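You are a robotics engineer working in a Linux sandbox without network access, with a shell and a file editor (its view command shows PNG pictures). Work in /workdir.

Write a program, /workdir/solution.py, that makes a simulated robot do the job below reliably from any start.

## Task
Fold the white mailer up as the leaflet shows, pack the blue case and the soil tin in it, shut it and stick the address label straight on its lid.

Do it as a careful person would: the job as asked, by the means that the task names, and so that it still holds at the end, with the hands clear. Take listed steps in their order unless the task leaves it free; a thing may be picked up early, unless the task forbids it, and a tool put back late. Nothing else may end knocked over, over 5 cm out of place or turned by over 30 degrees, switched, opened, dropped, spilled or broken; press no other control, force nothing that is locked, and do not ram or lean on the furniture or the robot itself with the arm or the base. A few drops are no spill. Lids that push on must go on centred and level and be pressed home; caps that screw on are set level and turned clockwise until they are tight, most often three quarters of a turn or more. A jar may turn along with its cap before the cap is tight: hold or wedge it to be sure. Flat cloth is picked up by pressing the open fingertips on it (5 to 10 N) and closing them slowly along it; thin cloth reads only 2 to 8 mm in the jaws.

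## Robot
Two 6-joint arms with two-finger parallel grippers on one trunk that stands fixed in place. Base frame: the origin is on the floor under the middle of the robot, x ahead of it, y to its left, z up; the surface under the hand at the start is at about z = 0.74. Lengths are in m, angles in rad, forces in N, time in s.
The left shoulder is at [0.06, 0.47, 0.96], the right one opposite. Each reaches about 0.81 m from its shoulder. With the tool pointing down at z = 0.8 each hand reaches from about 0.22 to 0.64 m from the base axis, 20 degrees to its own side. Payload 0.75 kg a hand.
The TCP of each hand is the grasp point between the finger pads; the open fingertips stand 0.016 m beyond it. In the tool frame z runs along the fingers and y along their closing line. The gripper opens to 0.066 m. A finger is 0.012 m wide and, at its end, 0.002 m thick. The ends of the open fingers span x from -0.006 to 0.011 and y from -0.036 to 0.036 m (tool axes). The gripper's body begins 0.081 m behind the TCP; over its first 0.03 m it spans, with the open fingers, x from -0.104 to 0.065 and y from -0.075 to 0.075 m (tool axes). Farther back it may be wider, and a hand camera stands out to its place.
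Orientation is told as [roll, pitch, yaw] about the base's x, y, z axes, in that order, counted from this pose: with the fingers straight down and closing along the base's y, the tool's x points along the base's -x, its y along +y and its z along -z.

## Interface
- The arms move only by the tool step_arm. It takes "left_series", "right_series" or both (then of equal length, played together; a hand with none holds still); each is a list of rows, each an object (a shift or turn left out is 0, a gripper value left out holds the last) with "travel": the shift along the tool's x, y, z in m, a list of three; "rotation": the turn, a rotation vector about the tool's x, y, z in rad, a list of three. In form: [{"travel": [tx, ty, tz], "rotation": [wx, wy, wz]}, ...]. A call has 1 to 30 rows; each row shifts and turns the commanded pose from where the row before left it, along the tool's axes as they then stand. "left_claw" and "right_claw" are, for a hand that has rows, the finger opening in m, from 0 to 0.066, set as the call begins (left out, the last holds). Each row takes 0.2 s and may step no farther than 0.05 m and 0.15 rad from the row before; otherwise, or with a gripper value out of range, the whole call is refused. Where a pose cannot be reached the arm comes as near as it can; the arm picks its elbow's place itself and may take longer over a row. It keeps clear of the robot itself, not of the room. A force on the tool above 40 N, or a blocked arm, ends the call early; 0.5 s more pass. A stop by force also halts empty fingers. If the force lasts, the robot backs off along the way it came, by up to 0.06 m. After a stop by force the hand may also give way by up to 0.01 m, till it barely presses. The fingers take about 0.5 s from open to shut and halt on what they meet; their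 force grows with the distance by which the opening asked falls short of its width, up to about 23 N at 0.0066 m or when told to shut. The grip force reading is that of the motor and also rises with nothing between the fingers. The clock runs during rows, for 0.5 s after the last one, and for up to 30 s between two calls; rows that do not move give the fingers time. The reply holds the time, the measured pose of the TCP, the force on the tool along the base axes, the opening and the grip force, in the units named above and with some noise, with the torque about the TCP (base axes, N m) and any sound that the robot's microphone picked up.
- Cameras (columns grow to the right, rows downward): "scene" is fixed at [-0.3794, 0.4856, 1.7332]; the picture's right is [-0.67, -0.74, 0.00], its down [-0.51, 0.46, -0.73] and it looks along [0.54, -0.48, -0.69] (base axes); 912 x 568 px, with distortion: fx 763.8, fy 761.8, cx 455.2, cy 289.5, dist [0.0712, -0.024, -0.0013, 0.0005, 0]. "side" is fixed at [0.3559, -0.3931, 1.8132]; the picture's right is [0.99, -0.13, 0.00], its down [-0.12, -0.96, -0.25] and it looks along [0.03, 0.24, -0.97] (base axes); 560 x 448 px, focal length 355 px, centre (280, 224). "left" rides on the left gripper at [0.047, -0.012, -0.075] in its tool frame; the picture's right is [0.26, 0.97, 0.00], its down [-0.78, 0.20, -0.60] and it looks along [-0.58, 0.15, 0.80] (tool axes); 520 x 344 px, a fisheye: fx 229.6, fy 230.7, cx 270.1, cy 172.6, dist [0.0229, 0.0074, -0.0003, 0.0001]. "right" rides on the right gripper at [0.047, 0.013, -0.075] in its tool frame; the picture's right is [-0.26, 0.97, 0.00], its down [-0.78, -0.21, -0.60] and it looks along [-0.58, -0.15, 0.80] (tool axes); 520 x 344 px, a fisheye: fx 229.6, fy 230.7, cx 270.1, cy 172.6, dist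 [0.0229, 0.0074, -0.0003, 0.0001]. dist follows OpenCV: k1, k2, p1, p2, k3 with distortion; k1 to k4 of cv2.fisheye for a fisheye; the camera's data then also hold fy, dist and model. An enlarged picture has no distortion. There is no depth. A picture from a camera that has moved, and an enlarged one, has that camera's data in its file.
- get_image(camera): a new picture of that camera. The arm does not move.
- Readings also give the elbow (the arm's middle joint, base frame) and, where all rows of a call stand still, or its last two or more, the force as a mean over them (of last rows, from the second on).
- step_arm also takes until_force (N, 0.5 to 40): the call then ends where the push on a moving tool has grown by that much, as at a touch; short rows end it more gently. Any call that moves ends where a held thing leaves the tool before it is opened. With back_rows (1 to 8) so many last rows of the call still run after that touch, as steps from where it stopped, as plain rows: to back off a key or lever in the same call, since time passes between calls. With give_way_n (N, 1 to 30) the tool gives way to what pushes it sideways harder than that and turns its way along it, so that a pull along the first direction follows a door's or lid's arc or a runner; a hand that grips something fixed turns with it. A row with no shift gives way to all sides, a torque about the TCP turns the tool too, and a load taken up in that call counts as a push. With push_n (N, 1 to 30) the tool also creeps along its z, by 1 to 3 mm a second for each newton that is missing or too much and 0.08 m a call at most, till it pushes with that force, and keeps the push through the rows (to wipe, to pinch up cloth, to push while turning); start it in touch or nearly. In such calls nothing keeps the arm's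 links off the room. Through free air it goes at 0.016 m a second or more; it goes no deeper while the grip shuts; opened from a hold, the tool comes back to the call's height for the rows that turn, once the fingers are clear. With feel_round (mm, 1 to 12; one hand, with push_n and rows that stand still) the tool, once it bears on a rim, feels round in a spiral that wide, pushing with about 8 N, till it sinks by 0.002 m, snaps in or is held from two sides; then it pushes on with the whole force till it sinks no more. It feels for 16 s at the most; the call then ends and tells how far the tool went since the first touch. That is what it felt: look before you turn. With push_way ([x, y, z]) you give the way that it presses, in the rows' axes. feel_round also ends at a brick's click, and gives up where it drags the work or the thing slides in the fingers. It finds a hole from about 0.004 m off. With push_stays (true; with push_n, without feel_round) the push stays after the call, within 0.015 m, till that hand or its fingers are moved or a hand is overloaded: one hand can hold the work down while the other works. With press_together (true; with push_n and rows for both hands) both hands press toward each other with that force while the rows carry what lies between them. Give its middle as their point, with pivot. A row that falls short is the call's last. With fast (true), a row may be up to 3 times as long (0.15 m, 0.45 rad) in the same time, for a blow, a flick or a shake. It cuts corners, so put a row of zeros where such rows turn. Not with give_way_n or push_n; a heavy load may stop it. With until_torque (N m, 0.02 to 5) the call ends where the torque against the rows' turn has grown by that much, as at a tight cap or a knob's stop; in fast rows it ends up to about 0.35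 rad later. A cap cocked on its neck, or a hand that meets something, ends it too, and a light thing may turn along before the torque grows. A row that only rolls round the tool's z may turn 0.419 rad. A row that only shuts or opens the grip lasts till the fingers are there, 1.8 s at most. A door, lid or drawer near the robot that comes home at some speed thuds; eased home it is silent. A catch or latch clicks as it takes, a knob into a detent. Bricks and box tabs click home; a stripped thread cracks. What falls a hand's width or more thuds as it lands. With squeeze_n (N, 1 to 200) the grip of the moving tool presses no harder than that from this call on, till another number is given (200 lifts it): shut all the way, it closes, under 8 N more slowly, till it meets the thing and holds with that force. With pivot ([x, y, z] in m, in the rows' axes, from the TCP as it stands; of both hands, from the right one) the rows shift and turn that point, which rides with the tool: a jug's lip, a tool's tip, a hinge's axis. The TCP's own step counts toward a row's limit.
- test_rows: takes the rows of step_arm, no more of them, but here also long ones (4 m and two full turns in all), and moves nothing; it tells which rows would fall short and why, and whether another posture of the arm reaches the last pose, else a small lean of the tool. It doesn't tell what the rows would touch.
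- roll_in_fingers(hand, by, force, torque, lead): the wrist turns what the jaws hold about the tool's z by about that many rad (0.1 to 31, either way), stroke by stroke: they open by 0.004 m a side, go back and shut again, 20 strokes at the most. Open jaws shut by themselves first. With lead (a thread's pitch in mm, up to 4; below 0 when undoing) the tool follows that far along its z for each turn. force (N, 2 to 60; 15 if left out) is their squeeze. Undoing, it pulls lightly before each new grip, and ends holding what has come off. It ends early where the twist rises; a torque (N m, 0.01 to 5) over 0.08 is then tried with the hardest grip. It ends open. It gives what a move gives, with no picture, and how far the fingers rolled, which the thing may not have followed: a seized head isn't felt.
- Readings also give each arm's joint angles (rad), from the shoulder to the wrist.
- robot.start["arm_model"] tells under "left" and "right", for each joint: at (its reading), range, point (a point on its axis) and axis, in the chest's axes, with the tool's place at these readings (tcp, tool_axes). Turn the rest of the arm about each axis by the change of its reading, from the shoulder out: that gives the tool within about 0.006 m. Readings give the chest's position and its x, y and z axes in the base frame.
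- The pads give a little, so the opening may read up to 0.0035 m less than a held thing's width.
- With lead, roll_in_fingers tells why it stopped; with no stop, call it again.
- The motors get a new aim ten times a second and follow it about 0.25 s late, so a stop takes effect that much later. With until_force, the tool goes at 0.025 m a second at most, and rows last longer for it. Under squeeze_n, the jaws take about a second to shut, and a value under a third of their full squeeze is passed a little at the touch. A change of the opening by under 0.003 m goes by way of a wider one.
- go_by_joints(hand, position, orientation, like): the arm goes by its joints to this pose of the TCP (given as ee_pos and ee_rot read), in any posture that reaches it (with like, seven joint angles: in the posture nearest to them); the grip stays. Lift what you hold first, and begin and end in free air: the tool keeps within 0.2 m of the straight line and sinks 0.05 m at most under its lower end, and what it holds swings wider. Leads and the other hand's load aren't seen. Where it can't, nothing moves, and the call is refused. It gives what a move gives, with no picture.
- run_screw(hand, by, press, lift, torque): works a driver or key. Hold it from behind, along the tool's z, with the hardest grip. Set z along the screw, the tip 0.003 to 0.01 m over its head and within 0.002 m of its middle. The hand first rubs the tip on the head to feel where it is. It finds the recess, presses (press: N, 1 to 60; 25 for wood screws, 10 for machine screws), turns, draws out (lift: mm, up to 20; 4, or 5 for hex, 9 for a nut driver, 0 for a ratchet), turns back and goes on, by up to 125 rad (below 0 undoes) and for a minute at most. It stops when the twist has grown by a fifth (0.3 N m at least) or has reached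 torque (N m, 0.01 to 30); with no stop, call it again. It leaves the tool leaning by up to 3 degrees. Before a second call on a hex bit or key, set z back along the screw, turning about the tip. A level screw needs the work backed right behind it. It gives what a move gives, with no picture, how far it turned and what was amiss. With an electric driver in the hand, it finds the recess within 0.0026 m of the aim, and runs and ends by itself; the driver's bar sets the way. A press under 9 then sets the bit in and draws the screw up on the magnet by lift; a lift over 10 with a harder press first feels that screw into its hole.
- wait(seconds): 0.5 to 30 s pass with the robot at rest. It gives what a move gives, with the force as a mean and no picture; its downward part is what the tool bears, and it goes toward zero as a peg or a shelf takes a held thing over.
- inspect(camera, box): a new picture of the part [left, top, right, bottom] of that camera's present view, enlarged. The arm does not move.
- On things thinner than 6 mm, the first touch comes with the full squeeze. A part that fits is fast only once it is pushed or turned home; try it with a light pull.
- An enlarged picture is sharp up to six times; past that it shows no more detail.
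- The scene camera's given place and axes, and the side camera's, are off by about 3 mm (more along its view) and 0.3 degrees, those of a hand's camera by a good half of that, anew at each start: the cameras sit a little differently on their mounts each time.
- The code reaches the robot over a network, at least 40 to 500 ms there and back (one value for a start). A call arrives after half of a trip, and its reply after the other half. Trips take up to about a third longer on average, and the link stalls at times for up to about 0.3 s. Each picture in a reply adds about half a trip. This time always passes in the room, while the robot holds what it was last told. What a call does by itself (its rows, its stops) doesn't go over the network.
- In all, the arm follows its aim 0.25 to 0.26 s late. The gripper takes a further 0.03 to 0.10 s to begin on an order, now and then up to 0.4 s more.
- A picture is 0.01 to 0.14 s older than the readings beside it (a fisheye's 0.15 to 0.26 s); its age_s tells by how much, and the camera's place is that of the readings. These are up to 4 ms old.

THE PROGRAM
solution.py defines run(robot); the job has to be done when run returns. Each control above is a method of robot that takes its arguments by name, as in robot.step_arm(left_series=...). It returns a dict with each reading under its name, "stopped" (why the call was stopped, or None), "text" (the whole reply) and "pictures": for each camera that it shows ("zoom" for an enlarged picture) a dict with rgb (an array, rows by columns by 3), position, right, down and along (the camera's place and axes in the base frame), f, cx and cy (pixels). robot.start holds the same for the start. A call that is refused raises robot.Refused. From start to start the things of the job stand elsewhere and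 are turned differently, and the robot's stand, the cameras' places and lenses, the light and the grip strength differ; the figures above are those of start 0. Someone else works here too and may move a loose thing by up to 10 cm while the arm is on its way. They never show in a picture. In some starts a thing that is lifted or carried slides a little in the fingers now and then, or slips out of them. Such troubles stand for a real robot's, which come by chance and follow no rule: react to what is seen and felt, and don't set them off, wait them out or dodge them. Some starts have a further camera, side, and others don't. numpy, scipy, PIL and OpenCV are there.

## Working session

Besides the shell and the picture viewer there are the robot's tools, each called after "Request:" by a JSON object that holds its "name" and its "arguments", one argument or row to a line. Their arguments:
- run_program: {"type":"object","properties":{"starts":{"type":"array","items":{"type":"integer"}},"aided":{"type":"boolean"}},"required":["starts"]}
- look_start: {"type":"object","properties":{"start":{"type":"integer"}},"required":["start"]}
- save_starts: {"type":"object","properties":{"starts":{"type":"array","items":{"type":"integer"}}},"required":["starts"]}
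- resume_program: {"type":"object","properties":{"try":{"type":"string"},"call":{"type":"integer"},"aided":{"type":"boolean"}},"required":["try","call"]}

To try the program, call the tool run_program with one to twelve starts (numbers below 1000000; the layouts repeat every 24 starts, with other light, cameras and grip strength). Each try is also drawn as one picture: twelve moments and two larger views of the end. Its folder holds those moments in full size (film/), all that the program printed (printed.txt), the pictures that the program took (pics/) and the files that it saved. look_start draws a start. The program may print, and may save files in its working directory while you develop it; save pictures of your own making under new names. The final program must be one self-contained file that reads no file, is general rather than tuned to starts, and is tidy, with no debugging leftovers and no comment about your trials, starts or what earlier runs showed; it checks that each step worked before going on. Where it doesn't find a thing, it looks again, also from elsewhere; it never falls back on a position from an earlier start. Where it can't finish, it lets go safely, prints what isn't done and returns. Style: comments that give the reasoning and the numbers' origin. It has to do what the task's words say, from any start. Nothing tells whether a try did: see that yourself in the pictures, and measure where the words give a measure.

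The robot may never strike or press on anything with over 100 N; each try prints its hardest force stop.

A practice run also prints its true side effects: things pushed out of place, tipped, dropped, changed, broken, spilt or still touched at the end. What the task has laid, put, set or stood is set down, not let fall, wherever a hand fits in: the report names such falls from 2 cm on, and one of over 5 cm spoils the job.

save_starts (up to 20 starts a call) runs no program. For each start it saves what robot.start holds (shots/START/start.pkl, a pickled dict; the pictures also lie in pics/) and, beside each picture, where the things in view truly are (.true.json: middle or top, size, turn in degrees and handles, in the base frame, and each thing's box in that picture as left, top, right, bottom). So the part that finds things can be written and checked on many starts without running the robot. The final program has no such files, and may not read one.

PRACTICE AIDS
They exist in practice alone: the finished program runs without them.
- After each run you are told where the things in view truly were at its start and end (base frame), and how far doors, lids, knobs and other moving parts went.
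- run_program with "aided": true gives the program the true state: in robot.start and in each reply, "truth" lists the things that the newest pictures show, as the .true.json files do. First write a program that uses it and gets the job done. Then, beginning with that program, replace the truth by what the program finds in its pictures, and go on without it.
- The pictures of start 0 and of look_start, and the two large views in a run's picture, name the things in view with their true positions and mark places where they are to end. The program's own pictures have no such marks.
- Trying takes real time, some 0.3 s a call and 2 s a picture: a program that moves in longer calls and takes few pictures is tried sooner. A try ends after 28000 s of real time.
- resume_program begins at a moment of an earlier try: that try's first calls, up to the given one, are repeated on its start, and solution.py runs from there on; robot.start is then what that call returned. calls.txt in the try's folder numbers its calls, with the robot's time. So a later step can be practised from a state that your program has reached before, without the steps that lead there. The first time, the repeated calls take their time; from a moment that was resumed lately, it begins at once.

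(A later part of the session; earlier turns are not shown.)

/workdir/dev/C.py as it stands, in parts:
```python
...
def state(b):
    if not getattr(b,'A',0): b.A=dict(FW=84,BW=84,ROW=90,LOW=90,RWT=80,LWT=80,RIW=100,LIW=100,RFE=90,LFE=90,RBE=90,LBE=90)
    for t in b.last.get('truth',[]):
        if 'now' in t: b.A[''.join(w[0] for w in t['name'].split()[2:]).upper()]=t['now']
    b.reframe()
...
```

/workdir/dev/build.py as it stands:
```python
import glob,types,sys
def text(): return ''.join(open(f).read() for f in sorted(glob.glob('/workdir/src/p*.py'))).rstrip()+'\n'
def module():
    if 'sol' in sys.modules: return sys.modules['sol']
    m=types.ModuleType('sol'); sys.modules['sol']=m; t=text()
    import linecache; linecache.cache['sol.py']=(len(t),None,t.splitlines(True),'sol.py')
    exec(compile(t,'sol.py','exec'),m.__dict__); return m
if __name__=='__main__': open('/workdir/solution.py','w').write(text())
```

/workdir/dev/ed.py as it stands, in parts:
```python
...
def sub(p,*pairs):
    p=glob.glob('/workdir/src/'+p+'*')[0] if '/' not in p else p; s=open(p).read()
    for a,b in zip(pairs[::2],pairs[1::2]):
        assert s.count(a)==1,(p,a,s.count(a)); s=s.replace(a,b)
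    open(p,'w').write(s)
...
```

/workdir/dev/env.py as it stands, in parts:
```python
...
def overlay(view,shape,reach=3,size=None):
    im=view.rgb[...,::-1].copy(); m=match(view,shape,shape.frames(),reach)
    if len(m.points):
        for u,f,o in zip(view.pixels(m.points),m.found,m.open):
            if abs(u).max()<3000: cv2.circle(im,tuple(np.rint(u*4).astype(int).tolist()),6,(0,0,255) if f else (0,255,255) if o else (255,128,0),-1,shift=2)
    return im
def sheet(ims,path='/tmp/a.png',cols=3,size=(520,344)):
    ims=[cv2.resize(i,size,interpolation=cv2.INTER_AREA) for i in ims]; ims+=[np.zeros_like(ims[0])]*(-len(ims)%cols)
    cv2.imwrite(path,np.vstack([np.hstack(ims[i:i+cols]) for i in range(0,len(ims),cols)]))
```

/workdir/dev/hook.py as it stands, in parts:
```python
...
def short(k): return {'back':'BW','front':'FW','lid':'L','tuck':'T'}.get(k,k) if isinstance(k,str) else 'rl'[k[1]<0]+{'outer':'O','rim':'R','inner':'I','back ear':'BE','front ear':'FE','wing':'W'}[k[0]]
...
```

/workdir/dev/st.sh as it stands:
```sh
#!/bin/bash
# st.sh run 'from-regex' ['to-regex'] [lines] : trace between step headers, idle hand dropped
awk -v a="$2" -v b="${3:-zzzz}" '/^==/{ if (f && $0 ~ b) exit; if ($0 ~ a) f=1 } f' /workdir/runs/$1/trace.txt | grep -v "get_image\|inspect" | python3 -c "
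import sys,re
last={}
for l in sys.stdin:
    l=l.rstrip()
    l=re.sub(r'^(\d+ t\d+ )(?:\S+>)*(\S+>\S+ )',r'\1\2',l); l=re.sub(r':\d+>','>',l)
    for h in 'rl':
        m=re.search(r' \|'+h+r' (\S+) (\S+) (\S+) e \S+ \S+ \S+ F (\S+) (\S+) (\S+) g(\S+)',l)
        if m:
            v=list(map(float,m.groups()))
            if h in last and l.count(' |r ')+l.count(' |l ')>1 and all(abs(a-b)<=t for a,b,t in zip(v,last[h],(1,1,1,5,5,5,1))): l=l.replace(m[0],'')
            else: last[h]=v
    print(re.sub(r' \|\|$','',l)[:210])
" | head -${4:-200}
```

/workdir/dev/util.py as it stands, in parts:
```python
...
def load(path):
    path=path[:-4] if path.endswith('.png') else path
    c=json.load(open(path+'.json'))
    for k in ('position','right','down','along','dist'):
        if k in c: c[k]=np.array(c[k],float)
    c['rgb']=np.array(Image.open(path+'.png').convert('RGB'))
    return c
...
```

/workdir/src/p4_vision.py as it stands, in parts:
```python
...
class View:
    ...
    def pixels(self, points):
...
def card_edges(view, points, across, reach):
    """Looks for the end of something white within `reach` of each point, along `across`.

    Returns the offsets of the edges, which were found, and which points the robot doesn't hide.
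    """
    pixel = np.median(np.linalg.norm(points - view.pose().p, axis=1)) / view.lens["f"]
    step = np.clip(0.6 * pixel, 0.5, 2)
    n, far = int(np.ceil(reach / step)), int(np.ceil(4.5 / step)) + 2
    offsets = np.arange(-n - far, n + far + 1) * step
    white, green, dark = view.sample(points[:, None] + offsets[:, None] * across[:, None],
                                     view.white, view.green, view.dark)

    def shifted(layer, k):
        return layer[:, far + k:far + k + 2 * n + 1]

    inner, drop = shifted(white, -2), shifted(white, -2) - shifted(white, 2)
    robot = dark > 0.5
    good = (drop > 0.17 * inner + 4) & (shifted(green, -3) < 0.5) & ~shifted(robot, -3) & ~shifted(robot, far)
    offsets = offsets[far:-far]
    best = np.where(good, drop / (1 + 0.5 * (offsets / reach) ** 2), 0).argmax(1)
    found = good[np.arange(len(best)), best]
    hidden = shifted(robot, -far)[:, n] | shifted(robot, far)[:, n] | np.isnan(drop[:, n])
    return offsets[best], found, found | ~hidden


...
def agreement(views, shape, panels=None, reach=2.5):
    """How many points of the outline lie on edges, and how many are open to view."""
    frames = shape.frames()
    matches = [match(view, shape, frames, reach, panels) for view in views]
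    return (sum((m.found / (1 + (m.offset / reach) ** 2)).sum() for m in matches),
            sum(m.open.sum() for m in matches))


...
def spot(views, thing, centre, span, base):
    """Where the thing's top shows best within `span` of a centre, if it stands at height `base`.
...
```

View /tmp/a.png

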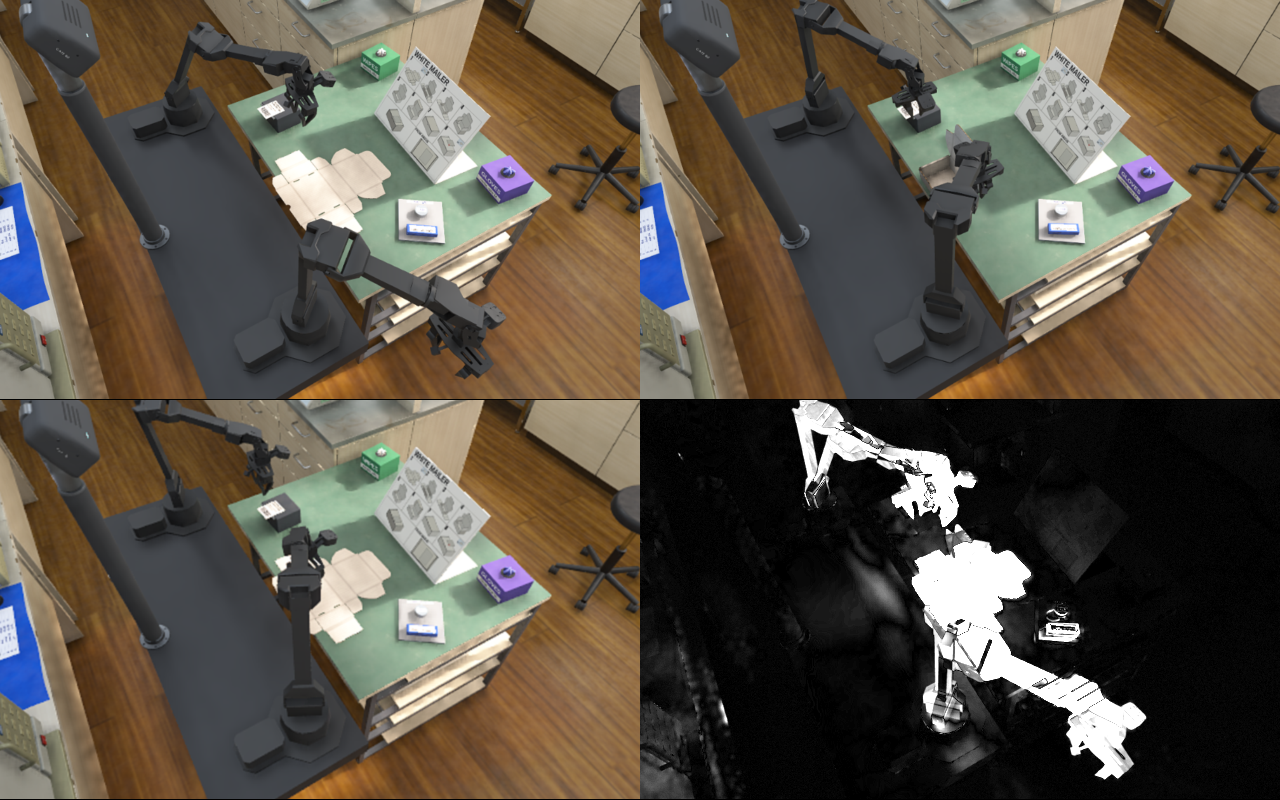

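```bash
cd /workdir; cat dev/env.py dev/look_test.py; dev/st.sh 084_start6 'crease the wings' zzzz 220 | grep -v "fly:\|arrive" | cut -c1-190
```

```text
import sys,pickle,json,time,glob,os; sys.path.insert(0,'/workdir/dev')
import build; S=build.module(); globals().update({k:v for k,v in S.__dict__.items() if k[0]!='_'})
np.set_printoptions(suppress=True,precision=1,linewidth=200)
def overlay(view,shape,reach=3,size=None):
    im=view.rgb[...,::-1].copy(); m=match(view,shape,shape.frames(),reach)
    if len(m.points):
        for u,f,o in zip(view.pixels(m.points),m.found,m.open):
            if abs(u).max()<3000: cv2.circle(im,tuple(np.rint(u*4).astype(int).tolist()),6,(0,0,255) if f else (0,255,255) if o else (255,128,0),-1,shift=2)
    return im
def sheet(ims,path='/tmp/a.png',cols=3,size=(520,344)):
    ims=[cv2.resize(i,size,interpolation=cv2.INTER_AREA) for i in ims]; ims+=[np.zeros_like(ims[0])]*(-len(ims)%cols)
    cv2.imwrite(path,np.vstack([np.hstack(ims[i:i+cols]) for i in range(0,len(ims),cols)]))
import sys; sys.path.insert(0,'/workdir/dev')
from env import *; import hook
from multiprocessing import Pool
def one(run):
    fs=sorted(glob.glob(f'/workdir/runs/{run}/look*.pkl'),key=lambda f:int(f.split('look')[-1][:-4])); g=None; out=[]; cpu=0; E=[]
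    for f in fs:
        d=pickle.load(open(f,'rb')); views=d['views']; cr=d['creases']; pl=lambda m:np.array([m['x'],m['y'],m['yaw']])
        if d['place'] is None: continue
        if g is None: g=wrap(pl(d['got'])-d['place'],np.array([1e4,1e4,360]))
        if not views: continue
        t0=time.process_time(); m=measure(views,d['prior'],cr); a,b=agreement(views,m); mode=0
        if a<.8*b or any(abs(m[c]-d['prior'][c])>8 for c in cr): m=measure(views,d['prior'],cr,40,20); mode=1; a,b=agreement(views,m)
        cpu+=time.process_time()-t0
        e=wrap(pl(m)-d['place']-g,np.array([1e4,1e4,360])); E.append(e)
        bad=[f'{hook.short(c)}={m[c]:.0f}({d["T"][c][0]:.0f}; prior {d["prior"][c]:.0f})' for c in cr if c in d['T'] and d['T'][c][1]>=d['n']-6 and abs(m[c]-d['T'][c][0])>4.5]
        if bad or (abs(e)>(5,5,2)).any() or a<.5*b: out.append(f'  {run} {d["n"]} v{len(views)} mode{mode} {e} {a:.0f}/{b} '+' '.join(bad))
    return f'{run}: {len(E)} looks rms {np.sqrt(np.mean(np.square(E),0))} cpu {cpu:.0f}\n'+''.join(o+'\n' for o in out)
if __name__=='__main__':
    if os.environ.get('AREA'): S.AREA=float(os.environ['AREA'])
    runs=[os.path.basename(d) for a in sys.argv[1:] for d in sorted(glob.glob(f'/workdir/runs/{a}*'))]
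    with Pool(2) as p:
        for o in p.imap(one,runs): print(o,end='')
== 579 t853 crease the wings and the lid
   LOOK 440 -29 -109 err [-1.3 -1.3  0.2] agree 141/178 cpu 0.3
587 t869 slide>grasp:1063 |r 89 -18 38 e -1 0 0 F 0 0 3 g8.5
589 t872 slide>let_go:1324 |r 88 -4 38 e 0 0 -1 F -3 1 -1 g27.5
590 t873 slide>let_go:1325 |r 95 -16 97 e -1 1 0 F -3 1 -1 g27.5
   LOOK 413 -20 -81 err [-0.  -1.2  0.4] agree 142/178 cpu 0.3
== 594 t878 slid to 413 -20 -81 cpu 4
   way 0
   LOOK 413 -19 -81 err [ 0.7 -0.8  0.3] agree 190/253 cpu 0.4
603 t892 crease_wings>grasp:1063 |l -119 73 134 e 0 0 0 F 2 4 -1 g2.0 || L=0
605 t895 crease_wing>grasp:1063 |r 118 73 135 e -1 -1 1 F 0 -5 2 g2.0
606 t900 crease_wings>crease_wing:1477 |r 72 38 139 e 1 0 2 F 4 -4 3 g2.0 || box 411 -18 -80 tilt1 rW=107
607 t902 crease_wings>crease_wing:1478 |r 101 41 140 e -1 -1 3 F -4 2 -1 g2.0 || rW=57
608 t903 crease_wing>let_go:1324 |r 104 43 139 e 2 0 2 F 1 0 0 g24.1
609 t904 crease_wing>let_go:1325 |r 124 15 187 e 1 1 2 F -2 3 -1 g24.1
613 t915 crease_wing>push:1492 |r 52 61 127 e -12 -6 5 F 3 -5 1 g42.2 || box 420 -22 -77 tilt1 rW=128 lW=-2
614 t916 crease_wing>push:1492 |r 53 60 124 e -10 -4 2 F -2 4 -2 g29.9 |l -114 70 135 e 6 -3 2 F 1 3 -2 g2.0 || box 415 -26 -78 tilt1 rW=146
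615 t918 crease_wing>push:1492 |r 52 62 123 e -7 -3 2 F 0 -2 1 g21.1 |l -116 70 135 e 4 -3 2 F 2 2 -3 g2.0 || box 412 -23 -79 rW=154
616 t919 crease_wing>push:1492 |r 49 65 119 e -3 -4 -2 F -2 5 -1 g6.8 |l -120 73 134 e 0 0 0 F 3 2 1 g2.0 || box 410 -16 -82 rW=172 lW=2
617 t922 crease_wing>wait:889
619 t924 crease_wing>grasp:1063 |l -119 74 134 e 0 0 0 F -2 -2 0 g2.0
620 t929 crease_wings>crease_wing:1477 |l -71 38 140 e 0 0 2 F -4 0 0 g2.0 || box 410 -20 -81 lW=109
621 t931 crease_wings>crease_wing:1478 |l -101 43 139 e 1 1 1 F 5 2 -2 g2.0 || box 410 -18 -82 lW=60
622 t932 crease_wing>let_go:1324 |l -102 43 139 e 0 1 1 F 3 1 0 g24.1 || lW=58
623 t934 crease_wing>let_go:1325 |l -122 15 188 e 1 1 2 F 3 1 -1 g24.1
627 t943 crease_wing>push:1492 |r 50 68 122 e -2 -1 1 F 2 -2 0 g6.8 |l -56 59 127 e 8 -8 5 F -4 -3 2 g42.2 || box 415 -15 -83 tilt1 L=-2 lW=125
628 t945 crease_wing>push:1492 |r 46 65 122 e -6 -4 1 F 3 -1 -1 g6.8 |l -57 60 125 e 6 -4 3 F 2 4 -2 g28.2 || box 411 -14 -82 tilt1 lW=142
629 t946 crease_wing>push:1492 |l -54 62 125 e 4 -2 4 F -3 -3 2 g23.5 || tilt1 lW=150
630 t947 crease_wing>push:1492 |r 49 67 121 e -3 -2 -1 F -1 1 0 g6.8 |l -52 68 122 e 0 -1 1 F 3 4 -2 g6.5 || box 411 -20 -80 tilt1 lW=172
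631 t950 crease_wing>wait:889
632 t951 crease_wings:1519 |r 50 66 119 e -2 -3 -2 F -4 -3 4 g6.8 |l -52 67 121 e 0 -2 0 F -3 -3 6 g6.5 || box 410 -19 -80 L=0
633 t953 crease_wings:1519 |r 54 16 100 e 2 -5 -3 F -2 3 5 g6.8 |l -49 17 102 e 3 -5 -1 F -2 -1 8 g6.5 || box 409 -23 -81 L=49
634 t955 crease_wings:1519 |r 54 43 117 e 2 -3 -1 F 1 -4 0 g6.8 |l -49 44 118 e 3 -2 1 F -3 -2 0 g6.5 || box 411 -22 -80 L=21
635 t957 crease_wings:1524 |r 56 23 111 e 4 -1 -1 F -2 3 -2 g66.0 |l -51 25 113 e 1 1 1 F 2 2 -2 g66.0 || box 406 -25 -83 rW=104 lW=103
636 t959 crease_wings:1526 |r 154 22 141 e 2 -2 -1 F -2 2 -1 g66.0 |l -151 25 143 e 1 1 1 F 2 2 -2 g66.0 || rW=100
   LOOK 407 -26 -83 err [-0.1 -0.2  0.2] BW=85(84) L=20(21) rW=100(100) lW=100(103) agree 143/153 cpu 0.7
== 640 t967 shut the lid
   way 0
   LOOK 406 -26 -84 err [-0.1 -0.9 -0.6] agree 110/124 cpu 0.4
650 t985 shut:1562 |r -11 -28 153 e 4 2 0 F -3 2 1 g0.0 |l -33 59 82 e -1 1 -3 F 3 5 -1 g0.0 || L=37 T=69
651 t988 shut:1562 |r -10 -43 101 e 5 4 -3 F -1 -3 3 g0.0 |l -33 53 81 e -1 3 0 F 3 6 3 g0.0 || L=51 T=109
652 t989 shut:1562 |r -7 -42 86 e 8 8 -1 F 0 -2 2 g0.0 |l -34 51 79 e -2 4 1 F 1 6 2 g0.0 || box 403 -26 -81 L=49 T=116
653 t990 shut:1562 |r -9 -46 70 e 6 6 0 F 0 -2 3 g0.0 |l -36 51 74 e -4 7 -2 F -1 7 8 g0.0 || box 402 -22 -78 L=56
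654 t992 shut:1562 |r -9 -48 60 e 6 6 1 F 0 -3 3 g0.0 |l -38 50 73 e -6 6 0 F 2 7 4 g0.0 || L=61
655 t993 shut:1567 |r -13 -91 82 e 2 -3 -2 F -3 1 -2 g0.0 |l -38 49 71 e -6 8 4 F 1 4 21 g0.0 || L=66 T=66
656 t995 shut:1570 |r 27 -88 133 e 2 1 -1 F -2 1 -1 g0.0 |l -91 43 148 e 1 2 0 F 2 2 -1 g0.0 || box 393 -20 -76 L=42
   LOOK 392 -21 -76 unsure err [-0.5 -0.1  0.3] L=43(42) agree 138/172 cpu 1.5
   LOOK 392 -21 -76 unsure err [-0.2 -0.   0. ] L=43(42?) agree 206/282 cpu 2.9
== 666 t1010 shut the lid #2
   way 0
   LOOK 392 -21 -76 unsure err [-0.2 -0.8  0.2] agree 150/228 cpu 1.0
677 t1030 shut:1562 |r -16 -58 106 e -1 -1 0 F -1 0 2 g0.0 |l -34 51 79 e -2 2 -1 F 2 4 0 g0.0 || box 394 -20 -76 L=61 T=73
678 t1031 shut:1562 |r -16 -49 104 e -1 -2 0 F 1 -3 2 g0.0 |l -35 49 79 e -3 -1 -1 F 3 4 0 g0.0 || L=63 T=89
679 t1033 shut:1562 |r -15 -53 85 e 0 -3 -2 F 0 -3 1 g0.0 |l -35 48 76 e -3 1 -3 F 1 2 8 g0.0 || L=72 T=91
680 t1034 shut:1562 |r -14 -52 71 e 1 0 0 F 0 0 0 g0.0 |l -32 36 67 e 0 -9 -9 F 0 2 5 g0.0 || box 397 -19 -75 L=94 T=84
681 t1035 shut:1562 |r -13 -52 59 e 2 1 0 F -1 2 1 g0.0 |l -32 30 65 e 0 -13 -9 F 1 2 6 g0.0 || L=97 T=82
682 t1037 shut:1567 |r -14 -90 82 e 1 -1 -1 F -2 2 -2 g0.0 |l -32 30 65 e 0 -11 -3 F -1 -1 22 g0.0
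683 t1038 shut:1570 |r 26 -89 133 e 1 0 0 F -2 2 -1 g0.0 |l -90 43 147 e 2 3 -1 F 2 2 -2 g0.0
   LOOK 396 -20 -75 err [-0.  -0.6  0. ] L=91(97) agree 176/200 cpu 0.5 WRONG
== 687 t1048 square the walls
   way 0
   LOOK 397 -20 -75 err [ 0.4 -0.   0.1] agree 147/179 cpu 0.4
699 t1069 square_up:1581 |r 2 -68 44 e 2 -1 -1 F 4 -14 3 g0.0 |l -1 66 45 e -1 -1 0 F 3 13 -3 g0.0 || box 395 -20 -71 FW=91 BW=89 L=93 T=86
700 t1070 square_up:1583 |r 0 -85 47 e 0 0 0 F -2 2 -2 g0.0 |l 0 88 48 e 0 3 1 F -5 -3 1 g0.0 || box 395 -23 -72
701 t1071 square_up>lift:1057 |r 1 -86 102 e 1 -1 0 F 0 1 -2 g0.0 |l 1 86 105 e 1 1 3 F 1 1 -2 g0.0
   LOOK 395 -24 -73 err [ 0.1 -0.7 -0.1] L=90(93) agree 193/199 cpu 0.5
== 705 t1080 stick the label on
   LOOK 395 -24 -73 err [ 0.6 -0.5  0. ] agree 178/188 cpu 0.4
713 t1093 slide>press:1048 |r 83 -35 69 e 0 0 0 F 0 0 1 g19.7 |l -84 -37 69 e -1 -2 -1 F 1 1 0 g20.1
714 t1094 slide>press:1049 |r 84 -37 62 e 1 -2 0 F 1 -4 19 g19.7 |l -85 -38 64 e -1 -3 2 F -4 -2 22 g20.1 || rI=97 rR=82 lR=88 lI=92
715 t1098 make_room>slide:1844 |r 63 -115 63 e 4 -2 1 F 2 5 11 g20.1 |l -101 -66 64 e 0 -3 2 F 3 5 11 g20.1 || box 343 -34 -90 lR=90 lI=89
716 t1099 make_room>slide:1846 |r 61 -114 61 e 7 -2 0 F 11 -4 24 g20.1 |l -100 -65 64 e 1 -5 2 F -6 2 20 g20.1 || rI=86 rR=94
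717 t1100 make_room>slide:1848 |r 59 -116 122 e -2 -2 0 F 0 0 -2 g19.7 |l -98 -63 125 e 2 2 2 F 0 0 -2 g20.1
   LOOK 343 -34 -90 err [ 0.9  0.3 -0.1] agree 124/132 cpu 0.4
== 722 t1105 slid to 343 -34 -90 cpu 3
   way 0
   FIND address label [389.5 290.   75. ] err [1.7 0.3 0. ] yaw 1
730 t1115 fetch_label:1607 |l -358 19 72 e 1 -1 -1 F 0 2 -2 g22.1
731 t1117 fetch_label:1608 |l -358 18 77 e 1 -2 4 F 2 -5 4 g0.3
732 t1118 fetch_label:1610 |l -363 10 82 e 0 -1 -1 F 0 2 -2 g0.0
733 t1120 fetch_label:1611 |l -367 2 132 e 0 0 -1 F 0 3 -1 g0.0
   LOOK 343 -34 -91 err [ 1.1  0.4 -0.4] agree 133/183 cpu 0.5
746 t1143 lay_label:1628 |l -18 -43 65 e 0 -4 -1 F 2 0 1 g0.0
747 t1144 lay_label:1629 |r 21 0 101 e -1 0 1 F 2 -1 1 g0.0
748 t1145 lay_label>press:1048 |r 21 0 69 e -1 0 1 F -1 0 2 g0.0
749 t1146 lay_label>press:1049 |r 23 -2 59 e 1 -2 0 F 2 -2 10 g0.0
750 t1147 lay_label:1632 |l -17 -41 67 e 1 -2 -1 F 0 1 -1 g9.9 || box 342 -32 -90
751 t1150 lay_label:1633 |l -79 -57 98 e -1 -3 -1 F 0 2 -2 g9.9
752 t1151 lay_label>lift:1057 |r 22 0 111 e 0 0 1 F 0 0 -2 g0.0
   LOOK 342 -32 -90 err [-0.  -0.2 -0.1] agree 53/55 cpu 0.2
== 756 t1158 wipe the label down
   way 0
   LOOK 343 -33 -91 err [ 1.4 -0.3 -0.3] agree 112/134 cpu 0.3
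761 t1167 wipe_label:1651 |l 1 -1 65 e 1 -1 -3 F 1 0 2 g0.0
762 t1169 wipe_label:1652 |l 1 -1 62 e 1 -1 3 F -5 -3 14 g0.0
763 t1170 wipe_label:1653 |l 0 5 62 e 0 5 2 F -1 0 15 g64.9 || box 348 -60 -90
764 t1170 wipe_label:1654 |l 2 -1 68 e 2 -1 -1 F 2 1 -1 g66.0
765 t1172 wipe_label:1651 |l -1 14 69 e -1 2 2 F -4 -2 0 g0.0
766 t1173 wipe_label:1652 |l -1 13 62 e -1 1 3 F -3 -1 15 g0.0
767 t1174 wipe_label:1653 |l 2 14 62 e 2 2 3 F -6 -3 9 g65.6 || box 349 -85 -90 T=85
768 t1175 wipe_label:1654 |l 2 10 68 e 2 -2 -1 F 1 0 -1 g66.0
769 t1176 wipe_label:1651 |l 0 27 67 e 0 3 -1 F -5 -3 -1 g0.0
770 t1177 wipe_label:1652 |l 1 24 62 e 1 0 2 F -2 -1 14 g0.0 || BW=88 L=95
771 t1178 wipe_label:1653 |l 2 24 63 e 2 0 3 F 4 1 11 g64.3 || box 350 -87 -89
772 t1179 wipe_label:1654 |l 0 24 65 e 0 0 -4 F 1 0 -2 g66.0 || box 350 -84 -88
773 t1180 wipe_label:1651 |l 0 38 67 e 0 2 -1 F -5 -4 0 g0.0
774 t1182 wipe_label:1652 |l 0 36 62 e 0 0 3 F -1 1 14 g0.0
775 t1183 wipe_label:1653 |l 2 36 63 e 2 0 3 F -2 0 7 g64.9 || box 350 -87 -88 BW=86 L=96 T=83
776 t1184 wipe_label:1654 |l -1 35 69 e -1 -1 0 F 2 1 -2 g66.0 || box 350 -85 -87
777 t1185 wipe_label:1651 |l 1 -17 62 e 1 -5 -6 F 5 4 -1 g0.0
778 t1186 wipe_label:1652 |l 0 -15 60 e 0 -3 1 F -2 -2 16 g0.0
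779 t1187 wipe_label:1653 |l 1 -11 60 e 1 1 1 F -6 -3 8 g47.9 || box 352 -92 -88
780 t1188 wipe_label:1654 |l 0 -11 67 e 0 1 -3 F 0 1 -1 g48.3 || box 350 -89 -89 tilt2
781 t1189 wipe_label:1651 |l 1 -29 63 e 1 -5 -5 F 6 4 -1 g0.0
782 t1190 wipe_label:1652 |l 2 -26 60 e 2 -2 0 F 1 0 11 g0.0
783 t1192 wipe_label:1653 |l 0 -25 60 e 0 -1 0 F -6 -4 8 g47.9 || box 351 -92 -89
784 t1192 wipe_label:1654 |l -1 -25 64 e -1 -1 -5 F 1 1 -2 g47.9 || box 350 -89 -90 tilt2
785 t1194 wipe_label:1651 |l 0 -42 63 e 0 -6 -5 F 5 3 -1 g0.0 || box 350 -85 -91
786 t1195 wipe_label:1652 |l 0 -41 59 e 0 -5 -1 F -3 -2 16 g0.0
787 t1196 wipe_label:1653 |l 5 -36 59 e 5 0 0 F -5 -3 7 g65.3 || box 354 -88 -91
788 t1197 wipe_label:1654 |l -1 -37 64 e -1 -1 -6 F 5 2 -1 g66.0 || box 353 -84 -91
789 t1198 wipe_label>lift:1057 |l 1 -34 108 e 1 2 -2 F 0 -1 -1 g66.0
   LOOK 355 -85 -91 unsure err [ 2.3 -0.3 -0. ] L=60(98) agree 103/131 cpu 1.5 WRONG
   LOOK 356 -85 -91 unsure err [ 3.5 -0.4 -0. ] L=81(98?) agree 206/242 cpu 2.7
== 798 t1209 shut the lid #3
END calls 798 t 1209 pics 205 rI=86 rR=93 rBE=90 rO=90 lFE=90 rW=100 lO=90 FW=91 lR=90 lI=89 rFE=90 BW=85 L=98 lBE=90 lW=102 T=81
```

```bash
cd /workdir; dev/st.sh 084_start20 'crease the wings' zzzz 220 | grep -v "fly:\|arrive\|crease_wing>" | cut -c1-190; cat > /tmp/v.py <<'E'
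import sys; sys.path.insert(0,'/workdir/dev')
from env import *; import hook
ims=[]
for a in sys.argv[2:]:
    run,n=a.split(':'); d=pickle.load(open(f'/workdir/runs/{run}/look{n}.pkl','rb'))
    print(a,{hook.short(k):round(v) for k,v in d['got'].state.items() if abs(v)>1},[ (round(x[0]),x[1]) for x in (agreement([v],d['got']) for v in d['views'])])
    print('   true',{hook.short(k):round(v[0]) for k,v in d['T'].items() if abs(v[0])>1})
    ims+=[overlay(v,d['got']) for v in d['views']][:int(sys.argv[1])]
sheet(ims)
E
python /tmp/v.py 6 084_start3:464 084_start3:496
```

```text
== 549 t928 crease the wings and the lid
   LOOK 419 22 -100 err [-0.4 -0.9  0.2] agree 116/164 cpu 0.3
556 t946 slide>grasp:1063 |r 89 -18 38 e -1 0 0 F 4 -2 2 g8.4
558 t949 slide>let_go:1324 |r 106 -1 38 e 1 1 -1 F -3 1 -2 g28.4 || rR=78
559 t950 slide>let_go:1325 |r 111 -16 96 e 0 1 -1 F -3 2 -1 g28.4
   LOOK 400 12 -80 err [ 0.  -0.6  0. ] agree 159/223 cpu 0.3
== 562 t954 slid to 400 12 -80 cpu 5
   way 0
   LOOK 401 13 -80 err [ 0.8 -0.3 -0.1] agree 221/307 cpu 0.4
572 t971 crease_wings>grasp:1063 |l -120 76 132 e 0 2 -1 F -2 -1 0 g1.7 || box 404 14 -80 L=-1
575 t980 crease_wings>crease_wing:1477 |r 73 42 137 e 2 2 -1 F 5 -3 0 g1.7 || rW=107
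576 t982 crease_wings>crease_wing:1478 |r 103 45 137 e 1 1 -1 F -3 3 -2 g1.7 || rW=57
589 t1011 crease_wings>crease_wing:1477 |l -70 39 139 e 1 -1 1 F -3 0 -1 g2.0 || box 398 14 -81 tilt1 L=-2 lW=108
590 t1014 crease_wings>crease_wing:1478 |l -102 45 138 e 1 2 0 F 4 1 -2 g1.7 || box 400 15 -82 tilt1 lW=60
601 t1035 crease_wings:1519 |r 51 69 119 e -1 -2 -2 F -3 3 3 g7.0 |l -50 70 121 e 2 -1 0 F 5 4 0 g6.4 || box 400 11 -80
602 t1038 crease_wings:1519 |r 51 22 101 e -1 0 -2 F 2 -1 6 g7.0 |l -52 23 102 e 0 1 -2 F -3 -1 6 g6.4 || L=49
603 t1040 crease_wings:1519 |r 52 47 119 e 0 1 0 F 1 -3 0 g7.0 |l -51 48 119 e 1 2 1 F -2 -2 0 g6.1 || box 403 10 -80 tilt1 L=21
604 t1042 crease_wings:1524 |r 51 27 112 e -1 2 0 F -2 3 -2 g65.8 |l -50 26 112 e 2 1 0 F 2 2 -2 g66.1 || box 405 9 -79 rW=104 lW=103
605 t1044 crease_wings:1526 |r 153 27 144 e 1 3 2 F -1 2 -3 g65.8 |l -151 24 145 e 1 0 3 F 2 2 -2 g66.1
   LOOK 405 8 -80 err [ 0.2 -0.5 -0.1] BW=84(83) L=19(21) rW=103(104) lW=103(103) agree 160/187 cpu 1.1
== 609 t1052 shut the lid
   way 0
   LOOK 405 8 -80 err [ 0.8 -0.3 -0.2] agree 186/227 cpu 0.3
621 t1076 shut:1562 |r -12 -25 154 e 3 3 -2 F -3 2 2 g0.0 |l -33 61 82 e -1 1 -3 F 3 4 -1 g0.0 || L=37 T=71
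622 t1079 shut:1562 |r -11 -43 102 e 4 4 -2 F 0 -3 2 g0.0 |l -34 53 81 e -2 3 0 F 2 5 2 g0.0 || L=54 T=107
623 t1080 shut:1562 |r -9 -41 85 e 6 8 -2 F -1 -2 2 g0.0 |l -36 53 80 e -4 5 1 F 2 8 4 g0.0 || T=116
624 t1082 shut:1562 |r -9 -45 71 e 6 7 0 F 0 -4 2 g0.0 |l -36 51 75 e -4 6 -1 F -1 5 10 g0.0 || L=68
625 t1083 shut:1562 |r -11 -46 60 e 4 7 1 F 0 -3 1 g0.0 |l -36 48 74 e -4 5 0 F 0 4 10 g0.0 || L=75
626 t1085 shut:1567 |r -15 -87 84 e 0 1 0 F -4 3 -2 g0.0 |l -30 30 65 e 2 -11 -2 F 1 0 22 g0.0 || L=99 T=80
627 t1087 shut:1570 |r 24 -86 134 e -1 2 0 F -3 1 0 g0.0 |l -92 40 145 e 0 -1 -3 F 2 2 -2 g0.0 || L=97
   LOOK 405 7 -79 err [ 0.8 -0.3  0. ] L=95(97) agree 174/204 cpu 0.5
== 631 t1093 square the walls
   way 0
   LOOK 406 7 -79 err [ 1.7 -0.1 -0.2] agree 129/156 cpu 0.3
641 t1110 square_up:1581 |r 1 -65 46 e 1 2 1 F 6 -14 3 g0.0 |l -3 70 42 e -3 3 -3 F 2 14 -2 g0.0 || box 406 11 -77 FW=91 BW=89 L=91 T=89
642 t1111 square_up:1583 |r -1 -83 46 e -1 2 -1 F -3 3 -2 g0.0 |l -2 86 48 e -2 1 1 F -4 -3 1 g0.0 || box 407 8 -77
643 t1113 square_up>lift:1057 |r -2 -85 104 e -2 0 2 F 0 0 -1 g0.0 |l -1 86 101 e -1 1 -1 F 0 1 -2 g0.0
   LOOK 407 6 -78 unsure err [ 0.6 -1.1 -0.2] L=95(91) agree 199/217 cpu 1.7
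   LOOK 406 6 -78 err [ 0.4 -0.9 -0.1] L=95(91?) agree 287/330 cpu 1.1
== 653 t1133 stick the label on
   way 0
   FIND address label [350.5 335.   75. ] err [3.2 0.1 0. ] yaw -1
661 t1146 fetch_label:1607 |l -367 -11 74 e 1 -2 1 F 0 3 -2 g22.0
662 t1148 fetch_label:1608 |l -367 -12 80 e 2 -3 7 F -2 -6 18 g0.6
663 t1150 fetch_label:1610 |l -371 -20 84 e 2 -2 1 F 0 2 -2 g0.0
664 t1152 fetch_label:1611 |l -376 -30 133 e 1 -3 0 F 1 2 -1 g0.0
   LOOK 407 8 -78 err [ 0.8  0.9 -0.1] agree 172/230 cpu 0.4
677 t1173 lay_label:1628 |l -18 -37 68 e 0 2 2 F 0 1 2 g0.0
678 t1174 lay_label:1629 |r 21 0 100 e -1 0 1 F 3 -3 0 g0.0
679 t1175 lay_label>press:1048 |r 23 1 68 e 1 1 1 F -1 0 2 g0.0
680 t1177 lay_label>press:1049 |r 22 0 60 e 0 0 0 F 0 0 10 g0.0 || L=93 T=86
681 t1178 lay_label:1632 |l -18 -39 68 e 0 0 1 F 2 1 -4 g9.9 || box 406 10 -78
682 t1181 lay_label:1633 |l -79 -52 101 e -1 2 2 F 2 2 -2 g9.9
683 t1182 lay_label>lift:1057 |r 22 -1 107 e 0 -1 -2 F 0 0 -2 g0.0
   LOOK 406 8 -78 err [ 1.  -1.2  0.1] agree 96/133 cpu 0.2
== 687 t1194 wipe the label down
   way 0
   LOOK 407 8 -78 err [ 1.9 -1.  -0. ] agree 131/155 cpu 0.3
693 t1205 wipe_label:1651 |l 1 1 70 e 1 1 2 F 2 1 1 g0.0
694 t1206 wipe_label:1652 |l -1 -1 61 e -1 -1 1 F -2 -1 12 g0.0
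695 t1208 wipe_label:1653 |l 0 0 61 e 0 0 2 F -1 0 11 g65.0 || box 411 -12 -77
696 t1209 wipe_label:1654 |l -4 1 64 e -4 1 -5 F 3 2 -1 g65.8
697 t1210 wipe_label:1651 |l -1 16 71 e -1 4 3 F -5 -3 1 g0.0
698 t1211 wipe_label:1652 |l -2 14 62 e -2 2 2 F 0 0 13 g0.0
699 t1213 wipe_label:1653 |l 0 12 61 e 0 0 2 F 3 2 5 g65.5 || box 416 -32 -78
700 t1214 wipe_label:1654 |l 0 12 66 e 0 0 -3 F 0 0 -1 g65.8
701 t1215 wipe_label:1651 |l -2 29 69 e -2 5 2 F -6 -3 1 g0.0
702 t1216 wipe_label:1652 |l -2 27 61 e -2 3 2 F -1 0 14 g0.0
703 t1218 wipe_label:1653 |l 1 25 62 e 1 1 2 F -7 -3 6 g65.3 || box 417 -40 -78
704 t1219 wipe_label:1654 |l -1 24 65 e -1 0 -5 F 1 -1 -2 g65.8
705 t1220 wipe_label:1651 |l -2 41 70 e -2 5 2 F -5 -3 0 g0.0
706 t1222 wipe_label:1652 |l -2 40 62 e -2 4 3 F -3 0 10 g0.0
707 t1223 wipe_label:1653 |l 1 38 63 e 1 2 3 F 4 4 5 g65.8 || box 419 -41 -77
708 t1224 wipe_label:1654 |l -1 36 68 e -1 0 -1 F 0 -1 -1 g66.1
709 t1225 wipe_label:1651 |l -1 -14 67 e -1 -2 -1 F 6 3 0 g0.0
710 t1227 wipe_label:1652 |l -4 -12 60 e -4 0 0 F -3 -2 6 g0.0 || T=84
711 t1228 wipe_label:1653 |l -1 -10 60 e -1 2 0 F -6 -2 4 g48.7 || box 422 -46 -76 BW=88
712 t1229 wipe_label:1654 |l -3 -12 67 e -3 0 -3 F 3 2 -1 g66.1 || box 417 -36 -77
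713 t1230 wipe_label:1651 |l -2 -24 67 e -2 0 -1 F 6 2 -1 g0.0
714 t1232 wipe_label:1652 |l -2 -25 59 e -2 -1 0 F 1 -2 10 g0.0 || L=95
715 t1233 wipe_label:1653 |l -3 -22 60 e -3 2 0 F -5 -3 7 g49.0 || box 420 -45 -77
716 t1234 wipe_label:1654 |l -4 -24 63 e -4 0 -6 F 1 0 -2 g49.0 || box 417 -43 -78 tilt1
717 t1236 wipe_label:1651 |l -2 -37 65 e -2 -1 -3 F 5 2 -2 g0.0 || box 415 -39 -79
718 t1237 wipe_label:1652 |l -3 -36 59 e -3 0 -1 F -1 -1 7 g0.0
719 t1239 wipe_label:1653 |l -2 -34 59 e -2 2 -1 F -5 -2 5 g49.0 || box 419 -46 -78
720 t1240 wipe_label:1654 |l -5 -36 67 e -5 0 -3 F 0 1 -1 g65.5 || box 414 -38 -80
721 t1241 wipe_label>lift:1057 |l -1 -36 107 e -1 0 -2 F 0 0 -2 g65.5
   LOOK 415 -39 -80 unsure err [ 2.4 -0.3  0.1] L=95(96) agree 126/194 cpu 1.7
   LOOK 416 -40 -80 err [ 2.8 -1.  -0.1] L=91(96?) agree 342/467 cpu 1.0
END calls 732 t 1263 pics 183 lO=90 rI=101 lR=77 rR=78 lFE=90 lBE=90 rO=90 lI=102 FW=91 BW=86 rBE=90 rFE=90 rW=102 L=96 T=83 lW=102
084_start3:464 {'x': 319, 'y': 1, 'yaw': -90, 'FW': 84, 'BW': 83, 'rFE': 90, 'rBE': 90, 'rO': 88, 'rR': 80, 'rI': 100, 'lFE': 90, 'lBE': 90, 'lO': 89, 'lR': 80, 'lI': 100} [(36, np.int64(70)), (7, np.int64(12)), (40, np.int64(89))]
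   true {'lO': 90, 'lR': 79, 'lI': 100, 'lBE': 90, 'lFE': 90, 'BW': 84, 'FW': 85, 'rO': 90, 'rBE': 90, 'rI': 98, 'rR': 81, 'rFE': 90}
084_start3:496 {'x': 319, 'yaw': -89, 'FW': 84, 'BW': 83, 'rFE': 90, 'rBE': 90, 'rO': 88, 'rR': 80, 'rI': 100, 'lFE': 90, 'lBE': 90, 'lO': 89, 'lR': 80, 'lI': 100} [(28, np.int64(69)), (13, np.int64(48)), (40, np.int64(92)), (13, np.int64(48)), (42, np.int64(92)), (14, np.int64(67)), (73, np.int64(91))]
   true {'lO': 90, 'lR': 79, 'lI': 100, 'lBE': 90, 'lFE': 90, 'BW': 84, 'FW': 85, 'rO': 90, 'rBE': 90, 'rI': 98, 'rR': 81, 'rFE': 90}
```

View /tmp/a.png

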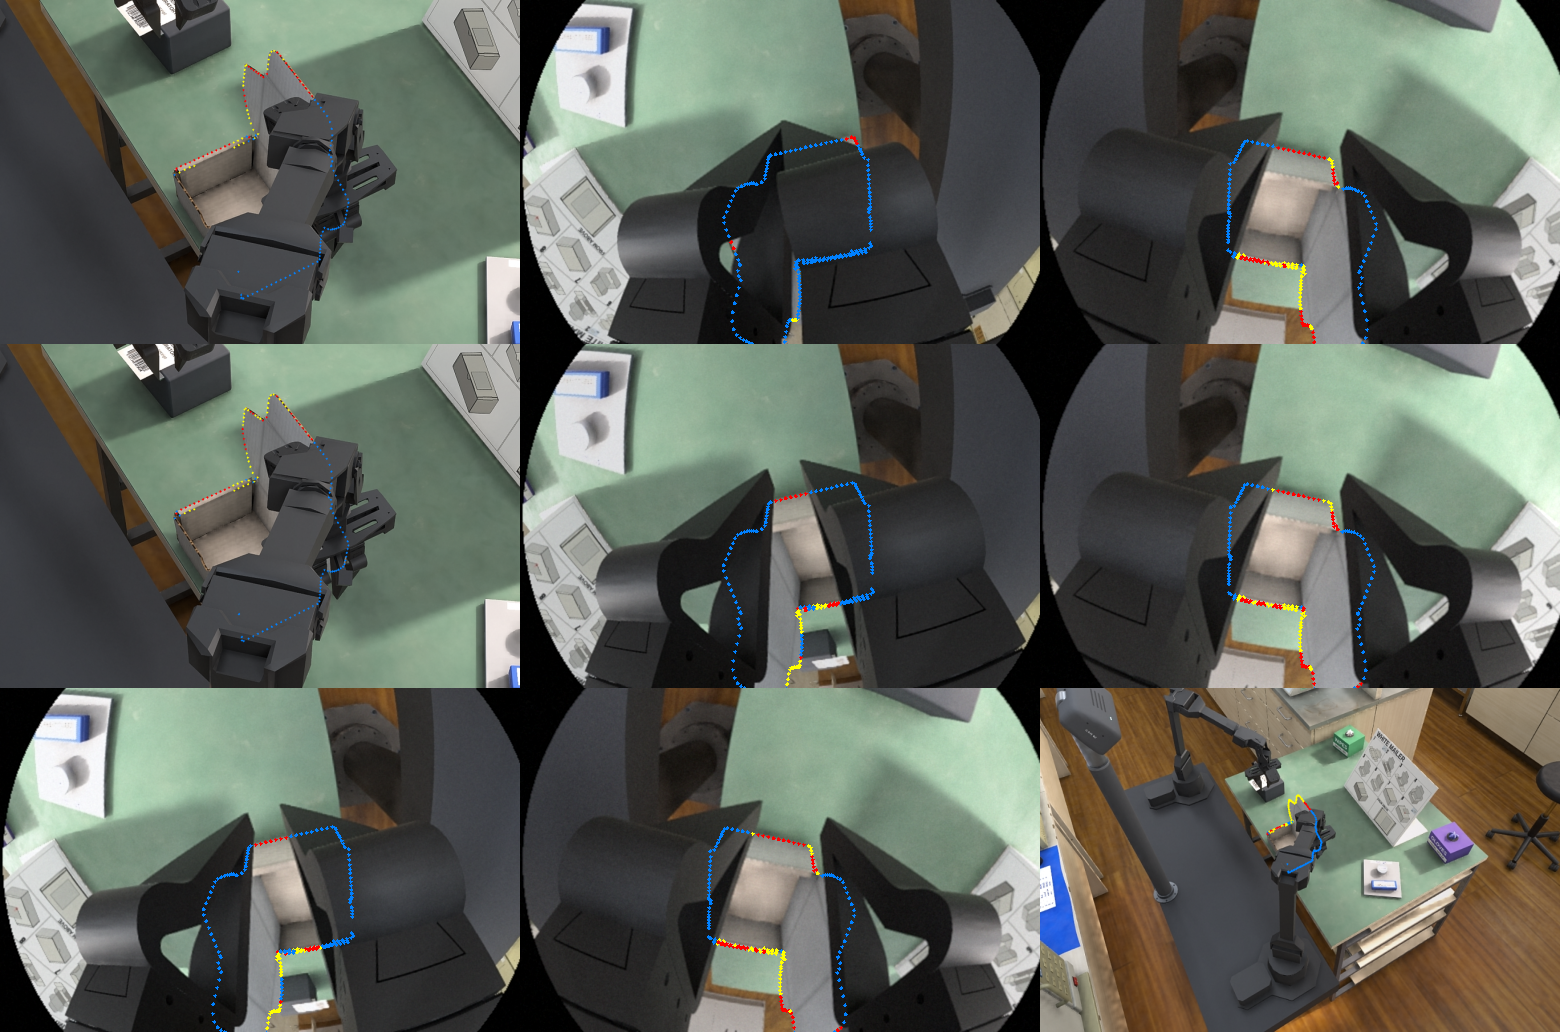

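```bash
cd /workdir; cat dev/ed.py; python dev/look_test.py 084 > /tmp/before.txt; cat /tmp/before.txt; python - <<'E'
import sys; sys.path.insert(0,'/workdir/dev')
from ed import *
sub('p4','''    inner, drop = shifted(white, -2), shifted(white, -2) - shifted(white, 2)
    robot = dark > 0.5
    good = (drop > 0.17 * inner + 4) & (shifted(green, -3) < 0.5) & ~shifted(robot, -3) & ~shifted(robot, far)
''','''    drop, greening = shifted(white, -2) - shifted(white, 2), shifted(green, 2) - shifted(green, -2)
    robot = dark > 0.5
    # Card in shade may be no whiter than the lit table; there the change to green has to do.
    drop = np.maximum(drop * (drop > 0.17 * shifted(white, -2) + 4), 25 * greening * (greening > 0.6))
    good = (drop > 0) & (shifted(green, -3) < 0.5) & ~shifted(robot, -3) & ~shifted(robot, far)
''')
E
python dev/look_test.py 084
```

```text
import glob
def sub(p,*pairs):
    p=glob.glob('/workdir/src/'+p+'*')[0] if '/' not in p else p; s=open(p).read()
    for a,b in zip(pairs[::2],pairs[1::2]):
        assert s.count(a)==1,(p,a,s.count(a)); s=s.replace(a,b)
    open(p,'w').write(s)
def cut(p,a,b,new):
    "replace from the start of a up to the start of b (None: the end)"
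    p=glob.glob('/workdir/src/'+p+'*')[0]; s=open(p).read(); assert s.count(a)==1,(a,s.count(a)); i=s.index(a); j=len(s) if b is None else s.index(b,i+1)
    open(p,'w').write(s[:i]+new+s[j:])
084_start14: 43 looks rms [1.  0.5 0.2] cpu 28
  084_start14 458 v3 mode1 [ 4.6  0.3 -1. ] 259/382 lI=109(69; prior 100)
084_start20: 63 looks rms [0.7 0.7 0.1] cpu 27
084_start3: 46 looks rms [0.7 0.7 0.2] cpu 19
  084_start3 464 v3 mode1 [-1.7  0.4 -0.6] 82/171 
  084_start3 496 v7 mode1 [-1.8  0.4 -0.6] 226/503 
084_start6: 71 looks rms [0.8 0.6 0.2] cpu 29
  084_start6 687 v2 mode0 [-0.  -0.6  0. ] 176/200 L=91(97; prior 98)
  084_start6 792 v2 mode1 [ 2.3 -0.3 -0. ] 103/131 L=60(98; prior 90)
  084_start6 798 v4 mode1 [ 3.5 -0.4 -0. ] 206/242 L=81(98; prior 90)
084_start14: 43 looks rms [1.  0.5 0.2] cpu 32
  084_start14 458 v3 mode1 [ 4.5  0.2 -0.9] 261/382 lI=114(69; prior 100)
084_start20: 63 looks rms [0.7 0.7 0.1] cpu 30
  084_start20 647 v2 mode1 [ 0.6 -1.1 -0.2] 200/216 L=95(91; prior 93)
084_start3: 46 looks rms [0.7 0.7 0.1] cpu 18
084_start6: 71 looks rms [0.8 0.6 0.2] cpu 29
  084_start6 687 v2 mode0 [-0.  -0.6  0.1] 178/202 L=91(97; prior 98)
  084_start6 792 v2 mode1 [ 2.3 -0.3 -0. ] 103/131 L=60(98; prior 90)
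  084_start6 798 v4 mode1 [ 3.6 -0.4 -0.1] 205/242 L=81(98; prior 90)
```

```bash
cd /workdir; cat > dev/find_test.py <<'E'
import sys; sys.path.insert(0,'/workdir/dev')
from env import *; import hook
ims=[]
for f in sorted(sum((glob.glob(f'/workdir/runs/{a}*/find*.pkl') for a in sys.argv[1:]),[])):
    d=pickle.load(open(f,'rb')); th=d['thing']; V=d['views']; t=d['things'].get(th.name)
    n=len(V)//2 if len(V)>3 else len(V); V=V[:n]
    sc,fr=spot(V,th,d['prior'].p,60,d['prior'].p[2]); each=[round(float(spot([v],th,fr.p,2,fr.p[2])[0]),2) for v in V]
    far=[round(float(spot(V,th,fr.p+o,50,fr.p[2])[0]),2) for o in ((120,0,0),(-120,0,0),(0,120,0),(0,-120,0))]
    print(f[14:],th.name,round(float(sc),2),each,'else',far,'err',fr.p[:2]-1e3*np.array(t['centre'][:2]) if t else None)
    if sc<.5:
        for v in V:
            im=v.rgb[...,::-1].copy()
            for u in v.pixels(fr(np.c_[th.outline[::4,0],np.full(len(th.outline[::4]),th.size[2])])): cv2.circle(im,tuple(np.rint(u).astype(int).tolist()),1,(0,0,255),-1)
            ims.append(im)
if ims: sheet(ims[:12])
E
python dev/find_test.py 082 084
```

```text
082_start14/find213.pkl blue case 0.61 [0.04, 0.5, 0.82] else [0.08, 0.12, 0.09, 0.08] err [-2.   2.5]
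082_start14/find232.pkl blue case 0.7 [0.07, 0.74, 0.67] else [0.08, 0.13, 0.1, 0.13] err [-1.7  3.2]
082_start14/find240.pkl soil tin 0.21 [0.19, 0.24, 0.14] else [0.16, 0.14, 0.17, 0.17] err [-58.  26.]
082_start14/find244.pkl soil tin 0.7 [0.1, 0.72, 0.76] else [0.19, 0.17, 0.12, 0.1] err [-1.   3.5]
082_start14/find264.pkl soil tin 0.59 [0.08, 0.57, 0.67] else [0.15, 0.16, 0.25, 0.16] err [-1.3  1.6]
084_start20/find466.pkl blue case 0.74 [0.77, 0.53, 0.78] else [0.1, 0.1, 0.11, 0.13] err [-3.5 -2. ]
084_start20/find488.pkl blue case 0.76 [0.82, 0.26, 0.72] else [0.09, 0.08, 0.12, 0.16] err [-0.  -1.9]
084_start20/find496.pkl soil tin 0.27 [0.38, 0.15, 0.32] else [0.17, 0.14, 0.17, 0.15] err [ 1.  -5.5]
084_start20/find501.pkl soil tin 0.78 [0.79, 0.52, 0.78] else [0.22, 0.18, 0.23, 0.1] err [-3.5 -1. ]
084_start20/find524.pkl soil tin 0.7 [0.62, 0.85, 0.6] else [0.12, 0.19, 0.22, 0.17] err [-0.6 -1. ]
084_start20/find657.pkl address label 0.85 [0.87, 0.86, 0.58] else [0.18, 0.16, 0.22, 0.2] err [ 2.5 -1. ]
084_start3/find449.pkl blue case 0.44 [0.59, 0.48, 0.72] else [0.11, 0.1, 0.08, 0.2] err [-1.  3.]
084_start3/find468.pkl blue case 0.42 [0.39, 0.22, 0.54] else [0.08, 0.12, 0.09, 0.19] err [0.2 3.2]
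084_start3/find475.pkl blue case 0.41 [0.54, 0.1, 0.59] else [0.1, 0.1, 0.09, 0.17] err [0.2 3.2]
084_start6/find495.pkl blue case 0.73 [0.76, 0.28, 0.77] else [0.1, 0.12, 0.09, 0.16] err [-2. -2.]
084_start6/find519.pkl blue case 0.36 [0.01, 0.09, 0.68] else [0.09, 0.09, 0.07, 0.08] err [ 0.5 -0.9]
084_start6/find527.pkl soil tin 0.36 [0.29, 0.28, 0.49] else [0.13, 0.13, 0.11, 0.22] err [ -1.5 -16.5]
084_start6/find532.pkl soil tin 0.63 [0.69, 0.2, 0.77] else [0.17, 0.3, 0.17, 0.16] err [-1.5 -3. ]
084_start6/find553.pkl soil tin 0.52 [-0.0, 0.42, 0.62] else [0.19, 0.14, 0.27, 0.21] err [-1.4 -1.2]
084_start6/find726.pkl address label 0.88 [0.88, 0.89, 0.74] else [0.25, 0.21, 0.22, 0.25] err [1.5 0. ]
```

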